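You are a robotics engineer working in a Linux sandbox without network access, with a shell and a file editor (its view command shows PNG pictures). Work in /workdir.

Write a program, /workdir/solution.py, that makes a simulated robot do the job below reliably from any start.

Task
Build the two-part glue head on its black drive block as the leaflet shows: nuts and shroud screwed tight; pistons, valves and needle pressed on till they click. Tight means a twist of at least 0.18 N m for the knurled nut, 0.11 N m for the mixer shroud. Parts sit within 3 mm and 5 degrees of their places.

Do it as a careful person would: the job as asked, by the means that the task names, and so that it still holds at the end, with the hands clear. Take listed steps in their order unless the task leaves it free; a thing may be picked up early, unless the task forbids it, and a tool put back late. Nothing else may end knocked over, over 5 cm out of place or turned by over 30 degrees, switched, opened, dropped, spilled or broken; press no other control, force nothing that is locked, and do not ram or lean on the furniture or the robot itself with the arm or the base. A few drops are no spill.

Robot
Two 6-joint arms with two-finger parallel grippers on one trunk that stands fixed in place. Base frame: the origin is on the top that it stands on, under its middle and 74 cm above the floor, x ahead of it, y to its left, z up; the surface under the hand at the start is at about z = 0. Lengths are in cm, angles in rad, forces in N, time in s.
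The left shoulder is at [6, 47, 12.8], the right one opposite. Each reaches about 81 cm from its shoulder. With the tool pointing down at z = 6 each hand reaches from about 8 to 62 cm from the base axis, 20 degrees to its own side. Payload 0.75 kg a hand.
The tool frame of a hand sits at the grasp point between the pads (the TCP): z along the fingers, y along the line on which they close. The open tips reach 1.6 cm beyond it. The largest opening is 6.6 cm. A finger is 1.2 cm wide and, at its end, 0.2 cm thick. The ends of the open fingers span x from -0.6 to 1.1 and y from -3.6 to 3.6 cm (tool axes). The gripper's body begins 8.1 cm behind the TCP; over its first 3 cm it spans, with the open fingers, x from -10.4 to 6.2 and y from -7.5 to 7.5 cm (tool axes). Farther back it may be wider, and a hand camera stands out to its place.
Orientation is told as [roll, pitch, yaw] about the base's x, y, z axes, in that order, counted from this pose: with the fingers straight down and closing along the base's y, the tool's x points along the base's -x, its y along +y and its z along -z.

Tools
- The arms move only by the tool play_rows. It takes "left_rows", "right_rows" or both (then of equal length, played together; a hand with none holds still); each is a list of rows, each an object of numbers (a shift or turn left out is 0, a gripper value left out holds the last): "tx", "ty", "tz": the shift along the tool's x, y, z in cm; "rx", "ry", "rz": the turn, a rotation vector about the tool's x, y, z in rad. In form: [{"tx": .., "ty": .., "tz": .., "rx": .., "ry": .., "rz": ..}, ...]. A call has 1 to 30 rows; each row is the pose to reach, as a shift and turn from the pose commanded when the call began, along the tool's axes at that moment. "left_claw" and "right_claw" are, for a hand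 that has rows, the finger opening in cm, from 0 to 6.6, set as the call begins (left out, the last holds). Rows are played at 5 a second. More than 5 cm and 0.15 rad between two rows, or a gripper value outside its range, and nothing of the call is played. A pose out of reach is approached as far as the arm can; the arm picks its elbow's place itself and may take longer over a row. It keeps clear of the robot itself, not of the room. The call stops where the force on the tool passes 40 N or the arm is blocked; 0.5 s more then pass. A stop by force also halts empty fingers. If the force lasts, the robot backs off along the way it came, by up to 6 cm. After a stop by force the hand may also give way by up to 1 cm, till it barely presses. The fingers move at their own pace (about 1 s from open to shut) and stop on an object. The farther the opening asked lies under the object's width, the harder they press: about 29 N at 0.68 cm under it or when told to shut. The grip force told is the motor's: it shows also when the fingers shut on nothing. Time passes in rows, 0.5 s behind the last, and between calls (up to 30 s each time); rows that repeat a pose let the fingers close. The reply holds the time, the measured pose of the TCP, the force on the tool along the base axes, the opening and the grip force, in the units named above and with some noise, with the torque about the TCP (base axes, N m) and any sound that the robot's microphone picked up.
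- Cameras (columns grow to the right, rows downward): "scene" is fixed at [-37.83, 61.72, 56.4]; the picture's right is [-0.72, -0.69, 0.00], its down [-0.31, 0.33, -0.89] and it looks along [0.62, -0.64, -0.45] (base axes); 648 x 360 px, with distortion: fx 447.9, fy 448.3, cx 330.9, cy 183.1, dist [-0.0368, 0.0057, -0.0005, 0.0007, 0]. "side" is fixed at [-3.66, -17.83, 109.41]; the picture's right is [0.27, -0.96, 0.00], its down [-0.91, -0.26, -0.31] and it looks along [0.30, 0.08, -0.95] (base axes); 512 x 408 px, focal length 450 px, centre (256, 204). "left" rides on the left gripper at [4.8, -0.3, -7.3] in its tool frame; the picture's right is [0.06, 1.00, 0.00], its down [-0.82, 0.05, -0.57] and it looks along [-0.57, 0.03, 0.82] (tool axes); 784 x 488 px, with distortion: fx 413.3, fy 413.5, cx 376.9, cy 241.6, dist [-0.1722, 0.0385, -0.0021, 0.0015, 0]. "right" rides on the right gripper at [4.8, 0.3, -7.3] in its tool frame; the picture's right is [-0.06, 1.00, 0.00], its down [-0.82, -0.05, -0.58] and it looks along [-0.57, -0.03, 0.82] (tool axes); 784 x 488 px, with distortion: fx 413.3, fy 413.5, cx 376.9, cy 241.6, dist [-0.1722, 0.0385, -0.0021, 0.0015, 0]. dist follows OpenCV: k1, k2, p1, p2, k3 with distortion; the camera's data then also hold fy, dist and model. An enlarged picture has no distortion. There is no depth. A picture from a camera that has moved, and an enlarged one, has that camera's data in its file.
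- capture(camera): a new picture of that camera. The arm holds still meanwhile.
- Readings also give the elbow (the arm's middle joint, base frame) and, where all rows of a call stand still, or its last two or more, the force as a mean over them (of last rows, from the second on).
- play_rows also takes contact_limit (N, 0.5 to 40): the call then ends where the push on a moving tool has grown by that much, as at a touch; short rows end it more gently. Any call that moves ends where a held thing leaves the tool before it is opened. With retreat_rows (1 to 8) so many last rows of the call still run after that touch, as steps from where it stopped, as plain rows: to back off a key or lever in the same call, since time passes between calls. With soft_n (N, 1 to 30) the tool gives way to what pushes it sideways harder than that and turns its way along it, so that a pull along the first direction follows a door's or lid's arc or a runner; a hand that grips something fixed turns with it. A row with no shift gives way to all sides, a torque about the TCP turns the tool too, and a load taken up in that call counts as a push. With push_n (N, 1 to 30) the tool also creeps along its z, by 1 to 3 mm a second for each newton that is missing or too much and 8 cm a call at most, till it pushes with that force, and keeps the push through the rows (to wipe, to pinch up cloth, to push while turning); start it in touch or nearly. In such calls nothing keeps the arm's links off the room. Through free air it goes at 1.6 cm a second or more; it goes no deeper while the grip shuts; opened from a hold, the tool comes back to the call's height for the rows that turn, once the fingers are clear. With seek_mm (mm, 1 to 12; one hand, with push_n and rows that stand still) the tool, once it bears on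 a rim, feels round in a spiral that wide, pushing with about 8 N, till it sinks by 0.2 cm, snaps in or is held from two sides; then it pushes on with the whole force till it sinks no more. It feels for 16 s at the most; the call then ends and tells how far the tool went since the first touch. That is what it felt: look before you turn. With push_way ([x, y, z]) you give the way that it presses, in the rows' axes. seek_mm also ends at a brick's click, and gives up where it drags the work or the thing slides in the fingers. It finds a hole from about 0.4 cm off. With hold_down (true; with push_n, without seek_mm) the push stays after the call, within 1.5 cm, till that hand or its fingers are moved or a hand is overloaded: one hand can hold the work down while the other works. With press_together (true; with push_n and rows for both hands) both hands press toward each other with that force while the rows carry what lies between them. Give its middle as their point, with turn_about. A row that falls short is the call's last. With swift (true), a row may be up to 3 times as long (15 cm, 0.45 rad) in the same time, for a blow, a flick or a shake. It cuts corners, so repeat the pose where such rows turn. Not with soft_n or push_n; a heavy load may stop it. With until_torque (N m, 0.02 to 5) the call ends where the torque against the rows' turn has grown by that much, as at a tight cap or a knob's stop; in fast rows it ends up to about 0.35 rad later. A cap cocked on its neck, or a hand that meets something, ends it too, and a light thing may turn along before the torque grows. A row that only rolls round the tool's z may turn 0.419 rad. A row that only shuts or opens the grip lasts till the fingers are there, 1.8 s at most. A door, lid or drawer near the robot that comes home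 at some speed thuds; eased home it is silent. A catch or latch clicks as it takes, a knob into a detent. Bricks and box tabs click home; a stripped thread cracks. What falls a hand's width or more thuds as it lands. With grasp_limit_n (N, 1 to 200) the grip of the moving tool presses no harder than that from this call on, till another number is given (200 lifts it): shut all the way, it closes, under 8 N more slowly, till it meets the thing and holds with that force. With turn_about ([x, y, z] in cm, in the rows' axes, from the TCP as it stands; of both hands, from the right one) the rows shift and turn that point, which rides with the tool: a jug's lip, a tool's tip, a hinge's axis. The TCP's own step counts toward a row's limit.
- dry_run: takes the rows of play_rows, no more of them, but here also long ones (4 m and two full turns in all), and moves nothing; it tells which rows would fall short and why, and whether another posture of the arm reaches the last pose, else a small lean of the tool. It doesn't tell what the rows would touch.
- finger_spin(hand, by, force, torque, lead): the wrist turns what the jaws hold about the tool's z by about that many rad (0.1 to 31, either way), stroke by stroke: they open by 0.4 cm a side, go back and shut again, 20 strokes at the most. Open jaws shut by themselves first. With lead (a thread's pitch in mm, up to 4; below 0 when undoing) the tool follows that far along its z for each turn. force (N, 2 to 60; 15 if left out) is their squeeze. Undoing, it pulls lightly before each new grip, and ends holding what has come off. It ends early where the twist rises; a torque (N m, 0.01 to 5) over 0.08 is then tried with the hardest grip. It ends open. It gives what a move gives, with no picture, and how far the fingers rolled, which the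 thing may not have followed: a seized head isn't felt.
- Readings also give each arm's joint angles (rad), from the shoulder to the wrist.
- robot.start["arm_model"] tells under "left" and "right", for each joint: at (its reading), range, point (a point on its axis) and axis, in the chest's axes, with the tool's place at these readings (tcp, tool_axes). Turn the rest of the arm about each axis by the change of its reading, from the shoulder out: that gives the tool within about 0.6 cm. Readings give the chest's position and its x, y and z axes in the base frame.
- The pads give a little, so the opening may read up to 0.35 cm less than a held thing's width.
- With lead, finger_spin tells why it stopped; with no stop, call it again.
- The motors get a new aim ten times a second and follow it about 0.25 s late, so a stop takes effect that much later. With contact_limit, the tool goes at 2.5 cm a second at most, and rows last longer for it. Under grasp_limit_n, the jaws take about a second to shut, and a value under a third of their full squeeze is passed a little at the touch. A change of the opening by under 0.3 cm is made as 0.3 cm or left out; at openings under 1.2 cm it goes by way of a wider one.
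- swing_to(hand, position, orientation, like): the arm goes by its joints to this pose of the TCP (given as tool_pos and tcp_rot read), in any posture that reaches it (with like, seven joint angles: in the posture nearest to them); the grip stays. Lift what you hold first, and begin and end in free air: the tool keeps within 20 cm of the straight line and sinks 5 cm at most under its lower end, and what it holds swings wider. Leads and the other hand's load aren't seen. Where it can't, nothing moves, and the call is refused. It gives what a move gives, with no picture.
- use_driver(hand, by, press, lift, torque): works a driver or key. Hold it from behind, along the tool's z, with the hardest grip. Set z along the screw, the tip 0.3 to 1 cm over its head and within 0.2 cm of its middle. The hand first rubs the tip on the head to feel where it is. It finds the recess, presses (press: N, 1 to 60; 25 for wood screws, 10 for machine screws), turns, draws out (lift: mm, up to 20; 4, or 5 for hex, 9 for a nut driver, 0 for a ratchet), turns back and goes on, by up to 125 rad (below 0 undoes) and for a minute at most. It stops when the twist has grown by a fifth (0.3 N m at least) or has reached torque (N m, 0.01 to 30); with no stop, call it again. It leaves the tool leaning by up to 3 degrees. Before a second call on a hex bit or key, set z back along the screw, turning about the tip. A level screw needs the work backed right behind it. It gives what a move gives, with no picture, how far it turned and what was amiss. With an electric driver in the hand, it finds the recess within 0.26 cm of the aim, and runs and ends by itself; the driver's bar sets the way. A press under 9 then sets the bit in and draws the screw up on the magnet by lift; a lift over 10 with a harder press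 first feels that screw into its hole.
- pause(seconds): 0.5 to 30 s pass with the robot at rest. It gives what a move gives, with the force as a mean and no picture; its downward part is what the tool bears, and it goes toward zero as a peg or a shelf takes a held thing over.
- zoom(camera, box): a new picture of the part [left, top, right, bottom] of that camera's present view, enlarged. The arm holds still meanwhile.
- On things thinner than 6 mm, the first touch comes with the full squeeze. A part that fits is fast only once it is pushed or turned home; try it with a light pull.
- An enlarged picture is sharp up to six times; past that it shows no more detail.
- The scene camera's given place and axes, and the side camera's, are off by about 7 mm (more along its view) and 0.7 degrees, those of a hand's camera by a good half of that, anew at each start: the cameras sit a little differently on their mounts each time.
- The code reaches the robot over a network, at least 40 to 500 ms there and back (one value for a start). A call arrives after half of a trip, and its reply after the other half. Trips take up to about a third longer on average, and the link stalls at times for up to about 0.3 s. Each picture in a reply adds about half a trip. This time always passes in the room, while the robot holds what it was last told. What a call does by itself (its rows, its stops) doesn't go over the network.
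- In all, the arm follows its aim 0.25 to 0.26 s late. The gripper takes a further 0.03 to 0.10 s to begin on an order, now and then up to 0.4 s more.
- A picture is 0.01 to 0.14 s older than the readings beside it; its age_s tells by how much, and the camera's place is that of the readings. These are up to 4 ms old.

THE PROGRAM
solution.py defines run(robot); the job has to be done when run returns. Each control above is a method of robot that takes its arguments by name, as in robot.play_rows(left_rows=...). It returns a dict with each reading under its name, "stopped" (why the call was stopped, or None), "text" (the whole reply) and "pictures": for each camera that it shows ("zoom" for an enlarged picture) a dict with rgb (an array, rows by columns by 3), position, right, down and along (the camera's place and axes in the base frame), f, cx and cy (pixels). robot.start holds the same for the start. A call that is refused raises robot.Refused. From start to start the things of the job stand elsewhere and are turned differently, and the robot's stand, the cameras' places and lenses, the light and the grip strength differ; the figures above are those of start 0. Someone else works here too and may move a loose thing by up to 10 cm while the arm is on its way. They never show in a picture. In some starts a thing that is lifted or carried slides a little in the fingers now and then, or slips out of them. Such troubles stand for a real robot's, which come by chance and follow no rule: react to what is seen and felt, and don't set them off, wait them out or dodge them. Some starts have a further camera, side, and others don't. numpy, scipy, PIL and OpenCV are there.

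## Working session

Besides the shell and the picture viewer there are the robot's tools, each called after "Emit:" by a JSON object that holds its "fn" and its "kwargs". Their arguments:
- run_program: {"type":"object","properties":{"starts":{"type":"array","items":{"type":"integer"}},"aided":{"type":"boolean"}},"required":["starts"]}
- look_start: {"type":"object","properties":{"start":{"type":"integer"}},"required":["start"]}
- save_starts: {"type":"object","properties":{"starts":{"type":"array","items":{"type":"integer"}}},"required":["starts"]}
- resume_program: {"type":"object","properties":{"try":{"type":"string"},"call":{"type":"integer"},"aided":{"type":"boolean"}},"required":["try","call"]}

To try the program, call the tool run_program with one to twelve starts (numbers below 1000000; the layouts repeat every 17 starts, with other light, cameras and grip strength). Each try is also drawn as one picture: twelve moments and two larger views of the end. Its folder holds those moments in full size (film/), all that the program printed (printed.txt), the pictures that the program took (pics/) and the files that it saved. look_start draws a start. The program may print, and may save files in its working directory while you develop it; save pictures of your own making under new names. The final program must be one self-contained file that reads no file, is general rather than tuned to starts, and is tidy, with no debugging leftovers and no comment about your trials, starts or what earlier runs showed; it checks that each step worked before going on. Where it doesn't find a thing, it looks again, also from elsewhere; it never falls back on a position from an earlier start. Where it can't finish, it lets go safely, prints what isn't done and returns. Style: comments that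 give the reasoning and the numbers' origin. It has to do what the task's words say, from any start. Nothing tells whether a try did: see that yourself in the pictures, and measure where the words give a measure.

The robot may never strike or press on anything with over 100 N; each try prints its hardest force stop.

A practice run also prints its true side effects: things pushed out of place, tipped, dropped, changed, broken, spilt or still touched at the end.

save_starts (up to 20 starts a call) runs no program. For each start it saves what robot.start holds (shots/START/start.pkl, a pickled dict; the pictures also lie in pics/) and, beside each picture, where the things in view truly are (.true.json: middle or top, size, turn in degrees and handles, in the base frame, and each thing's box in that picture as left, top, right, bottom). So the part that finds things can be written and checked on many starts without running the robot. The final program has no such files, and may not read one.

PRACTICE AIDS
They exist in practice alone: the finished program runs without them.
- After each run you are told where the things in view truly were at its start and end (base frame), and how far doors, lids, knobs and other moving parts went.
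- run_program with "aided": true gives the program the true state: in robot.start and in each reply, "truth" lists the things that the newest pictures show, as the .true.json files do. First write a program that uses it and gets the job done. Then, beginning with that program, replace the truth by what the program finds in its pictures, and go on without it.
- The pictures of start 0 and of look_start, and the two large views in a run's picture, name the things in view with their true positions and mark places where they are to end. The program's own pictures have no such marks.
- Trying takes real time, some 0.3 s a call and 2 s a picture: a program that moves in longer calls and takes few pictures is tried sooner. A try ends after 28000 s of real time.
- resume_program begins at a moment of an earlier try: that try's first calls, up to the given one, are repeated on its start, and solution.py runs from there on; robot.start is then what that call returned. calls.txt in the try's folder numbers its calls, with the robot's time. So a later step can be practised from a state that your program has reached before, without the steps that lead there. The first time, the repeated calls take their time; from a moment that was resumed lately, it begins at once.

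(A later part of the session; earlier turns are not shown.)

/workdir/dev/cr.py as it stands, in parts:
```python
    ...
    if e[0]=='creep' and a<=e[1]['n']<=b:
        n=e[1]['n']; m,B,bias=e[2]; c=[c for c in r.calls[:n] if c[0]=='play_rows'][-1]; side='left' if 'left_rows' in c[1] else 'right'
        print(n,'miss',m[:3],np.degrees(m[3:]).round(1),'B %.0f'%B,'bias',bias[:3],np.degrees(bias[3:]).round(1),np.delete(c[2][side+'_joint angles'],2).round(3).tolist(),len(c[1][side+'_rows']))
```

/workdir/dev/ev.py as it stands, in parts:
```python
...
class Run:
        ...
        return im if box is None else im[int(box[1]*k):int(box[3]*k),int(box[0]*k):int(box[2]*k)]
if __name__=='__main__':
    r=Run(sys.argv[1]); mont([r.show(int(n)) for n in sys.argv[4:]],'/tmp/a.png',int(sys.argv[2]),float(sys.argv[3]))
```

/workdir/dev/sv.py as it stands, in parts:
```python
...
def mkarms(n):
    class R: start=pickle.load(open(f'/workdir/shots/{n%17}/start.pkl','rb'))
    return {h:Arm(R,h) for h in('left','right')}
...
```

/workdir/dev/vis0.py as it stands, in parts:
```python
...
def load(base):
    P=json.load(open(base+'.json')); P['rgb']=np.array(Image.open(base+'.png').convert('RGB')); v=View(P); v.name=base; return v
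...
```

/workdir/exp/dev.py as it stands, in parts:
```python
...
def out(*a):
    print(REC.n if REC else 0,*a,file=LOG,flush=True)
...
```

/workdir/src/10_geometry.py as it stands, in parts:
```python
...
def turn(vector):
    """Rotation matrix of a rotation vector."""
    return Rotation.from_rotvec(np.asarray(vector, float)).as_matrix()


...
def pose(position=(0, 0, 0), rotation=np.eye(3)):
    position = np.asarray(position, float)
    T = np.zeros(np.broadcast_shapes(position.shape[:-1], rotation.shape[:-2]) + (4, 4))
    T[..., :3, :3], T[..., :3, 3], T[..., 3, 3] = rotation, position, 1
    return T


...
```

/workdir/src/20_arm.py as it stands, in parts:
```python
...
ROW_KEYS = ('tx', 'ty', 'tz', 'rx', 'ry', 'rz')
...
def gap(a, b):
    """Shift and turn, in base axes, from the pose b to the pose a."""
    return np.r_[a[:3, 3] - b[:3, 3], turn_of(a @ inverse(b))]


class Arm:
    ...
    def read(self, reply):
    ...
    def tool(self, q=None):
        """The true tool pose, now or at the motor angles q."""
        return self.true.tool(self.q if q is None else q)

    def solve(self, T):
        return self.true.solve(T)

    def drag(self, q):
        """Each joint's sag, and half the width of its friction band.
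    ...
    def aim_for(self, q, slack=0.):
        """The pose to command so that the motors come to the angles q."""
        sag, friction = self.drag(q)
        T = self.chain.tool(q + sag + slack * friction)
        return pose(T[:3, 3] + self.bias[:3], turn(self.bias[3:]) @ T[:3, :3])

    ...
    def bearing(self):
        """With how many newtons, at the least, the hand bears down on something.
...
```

```bash
cd /workdir/dev && cat > aim.py <<'E'
"""replays the commanded pose of a run: aim.py RUN a b"""
from ev import *
def replay(r,n0):
    A=mkarms(0); out=[]
    st=pickle.load(open(f'/workdir/shots/0/start.pkl','rb'))
    for a in A.values(): a.aim=None
    for n,(name,k,rep) in enumerate(r.calls,1):
        if name!='play_rows': continue
        side='left' if 'left_rows' in k else 'right'; a=A[side]; q0=a.q.copy(); rep=dict(rep); a.read(rep); row=k[side+'_rows'][-1]
        if a.aim is None: a.aim=a.aim_for(a.q); continue
        a.aim=a.aim@pose([row.get(x,0) for x in ROW_KEYS[:3]],turn(np.array([row.get(x,0) for x in ROW_KEYS[3:]],float)))
        if rep.get('stopped'): a.aim=a.chain.tool(a.q)
        sag,fr=a.drag(a.q); qa=a.chain.solve(a.aim)
        out.append((n,side,len(k[side+'_rows']),a.q.copy(),qa-a.q-sag,fr,a.q-q0,gap(a.aim,a.aim_for(a.q)),a.bearing(),rep['clock'],bool(rep.get('stopped'))))
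    return out
if __name__=='__main__':
    for n,side,rows,q,lead,fr,dq,g,B,t,s in replay(Run(sys.argv[1]),0):
        if int(sys.argv[2])<=n<=int(sys.argv[3]): print(n,side[0],rows,'lead',(lead*1000).round().astype(int),'dq',(dq*1000).round().astype(int),'gap',g[:3].round(1),'B%.0f'%B)
E
python3 aim.py 031_start25 385 432 | sed 's/  */ /g; s/\[ /[/g'; python3 aim.py 031_start25 1 999 | awk 'NR%25==0' | sed 's/  */ /g; s/\[ /[/g'
```

```text
385 l 2 lead [-14 21 0 -14 7 -24] dq [-2 6 1 -6 -12 -7] gap [0.1 0.6 -0.5] B-1
386 l 2 lead [-14 19 0 -9 6 -28] dq [2 10 0 0 -2 10] gap [0.1 0.6 -0.5] B-0
387 l 2 lead [-13 11 -6 -10 6 -31] dq [0 0 0 0 4 0] gap [0.3 0.3 -0.1] B-4
388 l 3 lead [-13 11 -5 -10 5 -31] dq [0 0 -1 0 1 0] gap [0.3 0.3 -0.2] B-3
389 l 2 lead [-13 6 -14 -5 12 -28] dq [-2 -83 -42 6 126 -15] gap [0.5 0.1 0.2] B-9
390 l 11 lead [1 24 -22 -17 13 -3] dq [-339 610 -490 405 779 -515] gap [0.4 0.2 -0.3] B-0
392 l 2 lead [5 27 -10 -26 5 -2] dq [8 60 1 1 -58 -26] gap [-0. 0.4 -0.7] B0
393 l 2 lead [3 26 -10 -26 4 2] dq [3 10 0 -3 -7 -6] gap [0. 0.4 -0.7] B1
394 l 2 lead [-1 22 -12 -24 9 2] dq [-1 9 1 0 -10 2] gap [0.1 0.5 -0.5] B-2
395 l 5 lead [-1 22 -13 -24 9 2] dq [0 0 1 0 -1 0] gap [0.1 0.4 -0.5] B0
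396 l 2 lead [-3 -4 -17 -18 10 1] dq [-1 -65 -18 2 81 26] gap [0.5 0.2 0.3] B-9
397 l 22 lead [1 1 6 -20 -3 -7] dq [417 -199 102 -472 -185 2667] gap [0.2 0.4 -0.1] B-9
399 l 1 lead [-1 20 9 -15 -7 -13] dq [3 28 8 4 -42 11] gap [-0. 0.5 -0.7] B-0
400 l 2 lead [-2 20 9 -23 -7 -9] dq [-2 7 4 0 -10 -13] gap [0.1 0.6 -0.7] B-0
401 l 2 lead [-2 23 6 -18 -2 -4] dq [-1 2 6 -7 -13 4] gap [0.1 0.6 -0.7] B-1
402 l 2 lead [-1 21 5 -12 -4 -7] dq [2 5 1 5 0 7] gap [0. 0.4 -0.6] B0
403 l 2 lead [-2 12 -2 -17 1 -13] dq [0 0 0 2 -1 4] gap [0.3 0.3 -0.3] B-4
404 l 3 lead [-2 12 -1 -17 1 -13] dq [0 0 0 0 0 0] gap [0.3 0.3 -0.3] B-3
405 l 2 lead [-2 -1 -7 -15 2 -17] dq [-1 -54 -24 4 81 -5] gap [0.4 0.1 0.1] B-8
406 l 7 lead [-16 6 5 -4 2 -28] dq [-102 -419 377 116 -558 37] gap [0.1 0.5 -0.3] B-8
408 l 2 lead [-9 26 4 -13 3 -20] dq [-1 49 29 1 -77 -2] gap [-0. 0.6 -0.8] B0
409 l 2 lead [-8 20 4 -12 -3 -18] dq [1 18 2 -1 -2 2] gap [0. 0.5 -0.6] B0
410 l 2 lead [-10 19 4 -10 2 -24] dq [2 2 3 1 -17 8] gap [-0. 0.5 -0.6] B-2
411 l 5 lead [-11 20 3 -10 5 -26] dq [2 0 1 0 -4 2] gap [0. 0.6 -0.6] B0
412 l 2 lead [-7 7 -15 -14 10 -20] dq [-9 -67 -32 1 106 -16] gap [0.5 0.1 0.2] B-8
413 l 14 lead [5 5 40 -2 -16 -13] dq [426 731 -1400 -8 640 -168] gap [-0.3 0.3 -1.5] B-2
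415 l 2 lead [8 19 37 3 -12 -13] dq [4 34 45 12 -46 11] gap [-0.6 0.3 -2.1] B5
416 l 2 lead [9 23 33 -3 -8 -17] dq [-1 -28 47 3 -49 0] gap [-0.6 0.3 -2.2] B7
417 l 4 lead [8 50 45 -3 -5 -12] dq [1 10 -13 -2 18 -3] gap [-0.6 0.7 -3.9] B19
418 l 2 lead [5 22 29 1 -6 -15] dq [0 -3 4 0 -6 5] gap [-0.4 0.3 -2. ] B7
419 l 1 lead [5 -1 4 1 5 -10] dq [0 -1 -15 1 29 0] gap [-0.3 0.1 -0.1] B-7
420 l 1 lead [10 -2 0 -5 9 -11] dq [-1 -1 -23 0 21 -5] gap [-0.5 0. 0.1] B-8
422 l 1 lead [12 19 22 -5 -6 -11] dq [2 15 -12 -3 7 2] gap [-0.6 0.1 -1.7] B-1
423 l 2 lead [12 17 28 -6 -10 -12] dq [1 3 0 2 0 -2] gap [-0.6 0.1 -1.7] B-0
424 l 2 lead [10 13 35 -5 -13 -11] dq [3 4 2 -3 -3 0] gap [-0.5 0.2 -1.7] B1
425 l 2 lead [5 13 30 -1 -7 -10] dq [0 0 8 0 -6 0] gap [-0.4 0.3 -1.6] B-2
426 l 2 lead [4 13 30 2 -6 -12] dq [-2 0 1 2 -1 3] gap [-0.4 0.3 -1.5] B-1
427 l 2 lead [5 12 32 -1 -9 -15] dq [-2 0 0 2 1 -1] gap [-0.4 0.3 -1.6] B-1
428 l 2 lead [5 12 35 -2 -12 -17] dq [3 0 5 -6 -6 0] gap [-0.4 0.3 -1.7] B2
429 l 2 lead [5 -7 32 0 -16 -14] dq [-3 -21 41 9 -36 -6] gap [-0.4 0.3 -0.6] B-6
430 l 4 lead [5 31 26 -4 5 -11] dq [1 5 5 -2 -6 0] gap [-0.4 0.5 -2.4] B7
431 l 4 lead [5 38 32 -4 -4 -12] dq [0 0 2 0 -2 0] gap [-0.4 0.5 -2.9] B10
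432 l 4 lead [5 45 31 -6 -3 -12] dq [0 2 0 0 0 0] gap [-0.4 0.5 -3.2] B15
51 r 5 lead [-11 -3 -21 -10 1 -16] dq [-45 -26 -19 -458 -7 -676] gap [0.5 0.1 0.5] B-7
91 l 2 lead [-3 23 7 -10 -11 8] dq [1 11 0 -11 -5 -1] gap [-0.1 0.4 -0.7] B1
118 r 2 lead [-9 12 -4 5 3 -6] dq [0 3 6 -1 -11 5] gap [0.2 -0.2 -0.4] B0
145 l 2 lead [-13 27 4 0 -2 -8] dq [0 1 4 4 -1 -6] gap [0.2 0.3 -0.8] B-2
173 r 5 lead [1 22 -12 4 7 2] dq [2 1 0 0 -1 7] gap [0.1 0.1 -0.6] B3
201 l 4 lead [-1 3 -21 -7 9 4] dq [-1 -92 -76 -4 180 5] gap [0.4 -0.3 0.5] B-13
229 l 13 lead [-4 40 -27 0 10 -1] dq [-367 399 -1071 -407 909 82] gap [0.4 -0.2 -1.1] B-0
256 l 2 lead [-6 37 -3 0 4 -1] dq [0 2 3 4 -5 0] gap [0.3 0.1 -1.7] B0
281 l 1 lead [0 5 5 1 -7 -37] dq [-1 -1 2 1 -4 -45] gap [0. -0. -0.4] B-6
309 r 2 lead [-5 20 10 3 -5 -4] dq [0 1 0 1 -6 -5] gap [-0. -0.5 -1. ] B-0
337 r 3 lead [2 3 6 -4 -4 6] dq [1 0 -5 2 4 2] gap [-0.1 -0. -0.3] B-6
363 r 2 lead [0 0 0 0 0 0] dq [0 0 0 0 0 0] gap [0. -0. 0.] B-12
390 l 11 lead [1 24 -22 -17 13 -3] dq [-339 610 -490 405 779 -515] gap [0.4 0.2 -0.3] B-0
419 l 1 lead [5 -1 4 1 5 -10] dq [0 -1 -15 1 29 0] gap [-0.3 0.1 -0.1] B-7
447 l 1 lead [2 17 -2 -22 1 -6] dq [-19 53 -13 -20 5 5] gap [0.3 0.2 -0.3] B1
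474 l 21 lead [12 14 -13 -15 5 -17] dq [-1045 -1277 1362 5 -109 -2639] gap [0.3 -0. 0. ] B-9
503 l 2 lead [10 17 31 -15 -13 -2] dq [2 0 21 -5 -17 10] gap [-0.6 0.4 -1.8] B-1
530 r 2 lead [-2 7 14 2 -4 5] dq [0 0 0 -2 -8 0] gap [0. -0.2 -0.8] B-6
556 r 2 lead [1 26 10 4 -4 3] dq [0 36 22 -7 -79 -21] gap [-0.2 -0.5 -1.2] B-0
586 l 2 lead [15 -7 17 -8 6 -6] dq [1 0 1 0 -1 -4] gap [-1. 0.1 -0.3] B-8
```

```bash
cd /workdir; ls; ls src dev exp; wc -l src/*.py
```

```text
dev
exp
pics
runs
shots
solution.py
src
start0
dev:
__pycache__
aim.py
ba.pkl
ba.py
blockfit.py
blocks.pkl
blocks.py
body.py
body2.py
body3.py
body4.py
build.py
cal
cal2.py
cal4.py
calls.py
caltest.py
col.pkl
colstat.py
cr.py
crops.py
dl.py
ed.py
ev.py
findtest.py
fr.py
fr2.py
fr3.py
fr4.py
fric.py
fric2.py
ft.py
grip1.py
hue.pkl
hue.py
hue2.py
hue3.py
inb.pkl
inb.py
inh.py
kin1.pkl
kin1.py
layouts.py
lg.sh
mock.py
mont.py
plandiag.py
plantest.py
plot.py
poses005.pkl
rc.py
rough.py
showlog.py
st.py
sv.py
t1.py
vis0.py

exp:
body.py
common.py
dev.py
e1.py
e2.py
e3.py
e4.py
e5.py
e6.py
e7.py
v1.py

src:
00_head.py
10_geometry.py
20_arm.py
30_things.py
35_room.py
40_grasps.py
50_view.py
55_fit.py
56_find.py
58_calibrate.py
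60_cell.py
70_handling.py
75_screwing.py
80_job.py
    19 src/00_head.py
   129 src/10_geometry.py
   237 src/20_arm.py
   206 src/30_things.py
   111 src/35_room.py
   161 src/40_grasps.py
   117 src/50_view.py
    60 src/55_fit.py
   161 src/56_find.py
    40 src/58_calibrate.py
   197 src/60_cell.py
   197 src/70_handling.py
   135 src/75_screwing.py
   203 src/80_job.py
  1973 total
```

```bash
cd /workdir; cat src/00_head.py src/10_geometry.py src/20_arm.py
```

```text
"""Builds the two-part glue head on its drive block.

Lengths are in cm, angles in rad, forces in N.  A pose is a 4x4 matrix.
"""
import functools
import itertools

import cv2
import numpy as np
from scipy.optimize import least_squares, lsq_linear
from scipy.sparse.csgraph import dijkstra
from scipy.spatial.transform import Rotation

X, Y, Z = np.eye(3)
CHANCE = np.random.default_rng(0)   # makes a second attempt differ from the first


class Trouble(Exception):
    """A step did not work out; the caller decides whether to try again."""
# ---------------------------------------------------------------- geometry

def unit(v):
    v = np.asarray(v, float)
    return v / (np.linalg.norm(v, axis=-1, keepdims=True) + 1e-12)


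def turn(vector):
    """Rotation matrix of a rotation vector."""
    return Rotation.from_rotvec(np.asarray(vector, float)).as_matrix()


def turn_of(matrix):
    """Rotation vector of a rotation matrix or a pose."""
    return Rotation.from_matrix(matrix[..., :3, :3]).as_rotvec()


def about(axis, angle):
    """Rotation(s) about the coordinate axis 0, 1 or 2."""
    c, s = np.cos(angle), np.sin(angle)
    i, j = (axis + 1) % 3, (axis + 2) % 3
    R = np.zeros(np.shape(angle) + (3, 3))
    R[..., axis, axis] = 1
    R[..., i, i], R[..., j, j], R[..., j, i], R[..., i, j] = c, c, s, -s
    return R


def pose(position=(0, 0, 0), rotation=np.eye(3)):
    position = np.asarray(position, float)
    T = np.zeros(np.broadcast_shapes(position.shape[:-1], rotation.shape[:-2]) + (4, 4))
    T[..., :3, :3], T[..., :3, 3], T[..., 3, 3] = rotation, position, 1
    return T


def inverse(T):
    R = np.swapaxes(T[..., :3, :3], -1, -2)
    return pose(-(R @ T[..., :3, 3:])[..., 0], R)


def carry(T, points):
    """Points of the frame T, told in T's parent frame."""
    return np.asarray(points) @ np.swapaxes(T[..., :3, :3], -1, -2) + (
        T[..., None, :3, 3] if T.ndim > 2 else T[:3, 3])


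def shifted(T, by):
    return pose(by) @ T


def swung(T, point, angle):
    """The pose T turned about the vertical through a point of its own."""
    pivot = carry(T, point)
    return pose(pivot, about(2, angle)) @ shifted(T, -pivot)


def heading_of(direction):
    return np.arctan2(direction[1], direction[0])


def scattered(points, count, taken):
    """Indices of points that each lie as far as can be from those taken before."""
    distance, chosen = np.linalg.norm(points[:, None] - taken, axis=2).min(1), []
    for _ in range(count):
        chosen.append(distance.argmax())
        distance = np.minimum(distance, np.linalg.norm(points - points[chosen[-1]], axis=1))
    return chosen


# ---------------------------------------------------------------- kinematics
# Sizes and axes are those of robot.start["arm_model"].  The left arm mirrors the right one.

TOOL_DOWN = np.diag([-1., 1, -1])
UPPER_ARM, FOREARM, HAND = np.array([6., 0, 30]), 30., 19.98
# The waist may only turn from -1.14 to 1.34 before the arm meets its own stand.  The wrist is kept
# bent one way, off the straight posture where rows would leave its two roll joints undecided.
JOINT_LOW = np.array([-1.05, -1.2, .45, -2.4, .2, -2.95])
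JOINT_HIGH = np.array([1.325, 1.15, 2.95, 2.4, 2.12, 2.95])


class Chain:
    """Closed-form kinematics of one arm, for one posture or an array of them.

    errors: how the arm differs from its model: in its six joint readings, in the lengths of upper arm
    and forearm, and by a shift and a turn of the shoulder.
    """

    def __init__(self, side, errors=np.zeros(14)):
        self.mirror = -1 if side == 'left' else 1
        self.offsets, self.upper, self.fore = errors[:6], UPPER_ARM + Z * errors[6], FOREARM + errors[7]
        self.shoulder = pose([6, -47 * self.mirror, 12.8] + errors[8:11], turn(errors[11:]))

    def links(self, q):
        """Elbow, wrist and tool pose."""
        q = np.moveaxis(q + self.offsets, -1, 0)
        R = self.shoulder[:3, :3] @ about(2, self.mirror * q[0]) @ about(1, q[1])
        elbow = self.shoulder[:3, 3] + R @ self.upper
        R = R @ about(1, q[2])
        wrist = elbow + R[..., 2] * self.fore
        R = R @ about(2, self.mirror * q[3]) @ about(1, q[4]) @ about(2, self.mirror * q[5])
        return elbow, wrist, pose(wrist + R[..., 2] * HAND, R)

    def tool(self, q):
        return self.links(q)[2]

    def solve(self, T):
        """Joint angles for a tool pose; NaN where it is beyond the stretched arm."""
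        T = inverse(self.shoulder) @ T
        upper, fore, bend = np.linalg.norm(self.upper), self.fore, np.arctan2(self.upper[0], self.upper[2])
        x, y, z = np.moveaxis(T[..., :3, 3] - T[..., :3, 2] * HAND, -1, 0)
        waist, out = np.arctan2(y, x), np.hypot(x, y)
        span = np.hypot(out, z)
        with np.errstate(invalid='ignore'):
            lift = np.arctan2(out, z) - bend - np.arccos((upper ** 2 + span ** 2 - fore ** 2) / (2 * upper * span))
            elbow = np.pi + bend - np.arccos((upper ** 2 + fore ** 2 - span ** 2) / (2 * upper * fore))
        M = np.swapaxes(about(2, waist) @ about(1, lift + elbow), -1, -2) @ T[..., :3, :3]
        return np.stack([self.mirror * waist, lift, elbow,
                         self.mirror * np.arctan2(M[..., 1, 2], M[..., 0, 2]),
                         np.arccos(np.clip(M[..., 2, 2], -1, 1)),
                         self.mirror * np.arctan2(M[..., 2, 1], -M[..., 2, 0])], -1) - self.offsets

    def jacobian(self, q):
        """Shift of the TCP and turn of the tool, in base axes, for each joint."""
        T, moved = self.tool(q), self.tool(q + 1e-5 * np.eye(6))
        return np.c_[moved[:, :3, 3] - T[:3, 3], turn_of(moved @ inverse(T))].T / 1e-5


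def joint_room(q):
    """How far a posture is from the nearest joint limit; negative outside or out of reach."""
    return np.nan_to_num(np.minimum(q - JOINT_LOW, JOINT_HIGH - q).min(-1), nan=-1.)
# ---------------------------------------------------------------- one arm

OPEN, TCP = 6.6, np.zeros(3)
TOUCH = 3.   # N: in free air the hand never seems to bear down this hard
ROW_KEYS = ('tx', 'ty', 'tz', 'rx', 'ry', 'rz')
# N m per rad by which each joint gives way, as the force readings show it.
STIFFNESS = np.array([43., 265, 227, 78, 37, 10.4])


def gap(a, b):
    """Shift and turn, in base axes, from the pose b to the pose a."""
    return np.r_[a[:3, 3] - b[:3, 3], turn_of(a @ inverse(b))]


class Arm:
    """Moves one arm to true tool poses, in spite of its sag, friction and joint offsets."""

    def __init__(self, robot, side):
        self.robot, self.side = robot, side
        self.chain = self.true = Chain(side)   # as the robot takes the arm to be, and as it is
        self.slack = np.zeros(6)     # where each joint stands in its friction band, -1 to 1
        self.bias = np.zeros(6)      # lead of the commanded pose that the model doesn't explain
        # The camera in the tool's frame: as its pictures tell it, and as it truly sits.
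        self.told_mount = self.mount = pose([4.79, .28 * self.chain.mirror, -7.31], about(2, .06 * self.chain.mirror)
                                            @ about(1, -.613) @ about(2, np.pi / 2))
        self.claw = OPEN
        self.clicked = False         # whether a part has been heard to snap home, and not to pop off again
        self.read(robot.start)
        self.aim = self.aim_for(self.q)   # the commanded pose, to which rows are relative

    def read(self, reply):
        def value(name):
            return np.array(reply[f'{self.side}_{name}'], float)
        q = np.delete(value('joint angles'), 2)   # the third reading is no joint of this arm
        told = pose(value('tool_pos'), Rotation.from_euler('xyz', value('tcp_rot')).as_matrix() @ TOOL_DOWN)
        # The angles come in steps of 1.5 mrad, the position to 0.1 mm: use both.
        weight = np.repeat([100., 1000.], 3)
        self.q = q + np.linalg.lstsq(np.r_[self.chain.jacobian(q) * weight[:, None], np.eye(6) * 1600],
                                     np.r_[gap(told, self.chain.tool(q)) * weight, np.zeros(6)], rcond=None)[0]
        self.opening, self.force, self.torque = float(value('opening')), value('contact_force'), value('torque')
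        self.reply = reply
        heard = str(reply.get('heard'))
        self.clicked = (self.clicked or 'snap' in heard or 'click' in heard) and 'pop' not in heard

    def tool(self, q=None):
        """The true tool pose, now or at the motor angles q."""
        return self.true.tool(self.q if q is None else q)

    def solve(self, T):
        return self.true.solve(T)

    def drag(self, q):
        """Each joint's sag, and half the width of its friction band.

        Measured by moving to and fro in free air: the sag goes with the moment of the arm's weight,
        and so does the shoulder's friction.
        """
        elbow, wrist, T = self.chain.links(q + np.r_[np.zeros((1, 6)), 1e-4 * np.eye(6)])
        height = elbow[:, 2] + .3 * wrist[:, 2] + 1.2 * T[:, 2, 3]
        moment = (height[1:] - height[0]) / 1e-2
        return .021 * moment, np.array([1.6, 3 + 11 * abs(moment[1]), 6.5, 3.2, 3.6, 1.8]) / 1000

    def aim_for(self, q, slack=0.):
        """The pose to command so that the motors come to the angles q."""
        sag, friction = self.drag(q)
        T = self.chain.tool(q + sag + slack * friction)
        return pose(T[:3, 3] + self.bias[:3], turn(self.bias[3:]) @ T[:3, :3])

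    def send(self, **arguments):
        try:
            self.read(self.robot.play_rows(**arguments))
        except self.robot.Refused as why:
            raise Trouble(f'the robot refused a move ({why})') from why

    def play(self, aims, claw=None, **options):
        """Plays commanded poses as rows, 30 to a call.  Tells whether all of them were played."""
        rows, last = [], self.aim
        for aim in aims:   # rows may be 5 cm and 0.15 rad long
            step = gap(aim, last)
            count = int(max(np.linalg.norm(step[:3]) / 4.8, np.linalg.norm(step[3:]) / .145)) + 1
            rows += [pose(last[:3, 3] + step[:3] * k / count, turn(step[3:] * k / count) @ last[:3, :3])
                     for k in range(1, count + 1)]
            last = aim
        for part in np.array_split(np.array(rows), -(-len(rows) // 30)):
            steps = inverse(self.aim) @ part
            arguments = {f'{self.side}_rows': [dict(zip(ROW_KEYS, map(float, row)))
                                               for row in np.c_[steps[:, :3, 3], turn_of(steps)]]}
            if claw is not None:
                self.claw = arguments[f'{self.side}_claw'] = float(np.clip(claw, 0, OPEN))
            self.send(**arguments, **options)
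            self.aim, claw = part[-1], None
            if self.reply.get('stopped') or 'out of reach' in self.reply['text']:
                self.rebase()
                return False
        return True

    def rebase(self):
        """After a stop the robot commands the pose that it measures."""
        self.slack, self.bias = np.zeros(6), np.zeros(6)
        self.aim = self.chain.tool(self.q)

    def follow(self, postures, pace=3.5, claw=None, free=True, **options):
        """Moves along a joint path in rows of about `pace` cm.  Tells whether it got to the end.

        The aim leads each joint by its sag and friction.  In free air, what is then left between
        aim and reading is kept as the bias for the next move.
        """
        aims, slack, q = [], self.slack, self.q
        for goal in postures:
            fine = np.linspace(q, goal, 9)
            T = self.chain.tool(fine)
            step = inverse(T[:-1]) @ T[1:]
            count = int(8 * max(np.linalg.norm(step[:, :3, 3], axis=1).max() / pace,
                                np.linalg.norm(turn_of(step), axis=1).max() / .125,
                                np.abs(fine[1] - fine[0]).max() / .16)) + 1
            for row in np.linspace(q, goal, count + 1)[1:]:
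                slack = np.clip(slack + (goal - q) / count / .0012, -1, 1)
                aims.append(self.aim_for(row, slack))
            q = goal
        if not self.play(aims, claw, **options):
            return False
        self.slack = slack
        if free and self.bearing() < TOUCH:
            self.bias += gap(self.aim, self.aim_for(self.q, slack))
        return True

    def line(self, goal, step=1.):
        """Postures along the straight line from the present tool pose to the goal."""
        T = self.tool()
        way = gap(goal, T)
        share = np.linspace(0, 1, int(max(np.linalg.norm(way[:3]) / step, np.linalg.norm(way[3:]) / .1)) + 2)[1:, None]
        postures = self.solve(pose(T[:3, 3] + share * way[:3], turn(share * way[3:]) @ T[:3, :3]))
        if np.isnan(postures).any() or np.abs(np.diff(np.r_[[self.q], postures], axis=0)).max() > 1:
            raise Trouble('a straight move leaves the reach of the arm')
        return postures

    def slide(self, goal, pace=1.5, claw=None, **options):
        """Moves the tool straight to the goal through free air."""
        if not self.follow(self.line(goal, pace * .95), pace, claw, **options):
            raise Trouble('the hand met something')

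    def miss(self, goal, point=TCP):
        """How far a point of the tool, and its turn, are from where the goal has them."""
        return gap(goal @ pose(point), self.tool() @ pose(point))

    def nudge(self, goal, point):
        """One small correction that puts sideways accuracy first.

        Turning a big joint round means crossing its whole friction band, which spoils more than it
        mends; so those only go on the way they last went, and the others make up for them.
        """
        J = self.true.jacobian(self.q)
        J[:3] += np.cross(J[3:].T, self.tool()[:3, :3] @ point).T
        weight = np.diag([50., 50, 10, 150, 150, 150])
        one_way = np.sign(self.slack) * [0, 1, 1, 0, 1, 0]
        step = lsq_linear(np.r_[weight @ J, np.eye(6) * 60], np.r_[weight @ self.miss(goal, point), np.zeros(6)],
                          (np.where(one_way > 0, 0, -np.inf), np.where(one_way < 0, 0, np.inf))).x
        if not self.follow([self.q + step] * 2):
            raise Trouble('the hand met something')

    def creep(self, goal, within, point=TCP):
        """Comes down to the goal in ever smaller steps that each mend the last one's error, or till it touches."""
        miss = self.miss(goal, point)
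        if miss[2] > -.9 and np.hypot(*miss[:2]) > .3:
            self.slide(shifted(goal, 1.3 * Z))
        if self.miss(goal, point)[2] < -.9:   # this sets all joints going the way of the descent
            self.slide(shifted(goal, .6 * Z))
        for left in (.35, .12, .04, 0, 0, 0, 0):
            miss = self.miss(goal, point)
            log('creep', self, miss)  # DEV
            if np.hypot(*miss[:2]) < within and -miss[2] < .1 + within or self.bearing() > TOUCH:
                break
            self.nudge(shifted(goal, Z * np.clip(-miss[2] - .1, 0, left)), point)

    def arrive(self, goal, point=TCP):
        """Creeps to a goal, and starts over from just above it if that ends badly.  Tells whether it is there."""
        for attempt in range(3):
            if attempt or self.miss(goal, point)[2] > .2:
                self.slide(shifted(goal, 1.3 * Z))
            self.creep(shifted(goal, .06 * attempt * Z), .08, point)
            if self.bearing() > TOUCH:
                self.relax()
            miss = self.miss(goal, point)
            if np.hypot(*miss[:2]) < .14 + .05 * attempt and abs(miss[2]) < .22 + .05 * attempt:
                return True
        return False

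    def bearing(self):
        """With how many newtons, at the least, the hand bears down on something.

        The force reading is made of the joints' torques, as if it acted at the wrist.  What the shoulder
        gives beyond its own friction (measured while going down in free air) is good to a newton.
        """
        axis = self.chain.jacobian(self.q)[3:, 1]
        lever = np.cross(axis, self.chain.links(self.q)[1] - self.chain.shoulder[:3, 3]) / 100
        friction = .26 + 61 * abs(self.drag(self.q)[0][1])
        return (lever @ self.force + axis @ self.torque + friction) / min(lever[2], -.2)

    def pushing(self, force, q, point):
        """The pose to command so that a point of the tool, held at the posture q, exerts a force."""
        load = np.r_[force, np.cross(self.tool(q)[:3, :3] @ point, force)]
        bend = self.chain.jacobian(q).T @ load / 100 / STIFFNESS
        return self.aim_for(q + bend, np.clip(bend / .01, -1, 1))

    def ramp(self, aim, rows):
        """Commanded poses that lead evenly from the present one to another."""
        way = gap(aim, self.aim)
        return [pose(self.aim[:3, 3] + way[:3] * k / rows, turn(way[3:] * k / rows) @ self.aim[:3, :3])
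                for k in range(1, rows + 1)]

    def press(self, force, goal, point, rows=3):
        """Pushes a point of the tool down with about this force, and steers it over the goal meanwhile."""
        miss = self.miss(goal, point)
        if self.bearing() > TOUCH:   # under load the arm drifts aside, and a thin part would buckle
            self.bias[:2] += np.clip(.7 * miss[:2], -.15, .15)
        aim = self.pushing(-force * Z, self.solve(shifted(goal, -Z * miss[2])), point)
        self.play(self.ramp(aim, rows) + [aim])

    def relax(self):
        """Takes the strain out of the arm, so that it doesn't jump when the fingers open."""
        self.slack = np.zeros(6)
        self.play(self.ramp(self.aim_for(self.q), 2))

    def roll(self, angle, claw=None, wait=0, **options):
        """Turns the last joint alone, once the fingers have had `wait` rows to move.  Tells if it got there."""
        angles = np.r_[np.zeros(wait), np.linspace(0, angle, 2 + int(abs(angle) / .41))[1:]]
        arguments = {f'{self.side}_rows': [{'rz': float(value)} for value in angles]}
        if claw is not None:
            self.claw = arguments[f'{self.side}_claw'] = float(claw)
        self.send(**arguments, **options)
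        self.aim = self.aim @ pose(rotation=about(2, angle))
        if self.reply.get('stopped'):
            self.rebase()
        return not self.reply.get('stopped')

    def grip(self, claw, rows=1, **options):
        self.play([self.aim] * rows, claw, **options)
```

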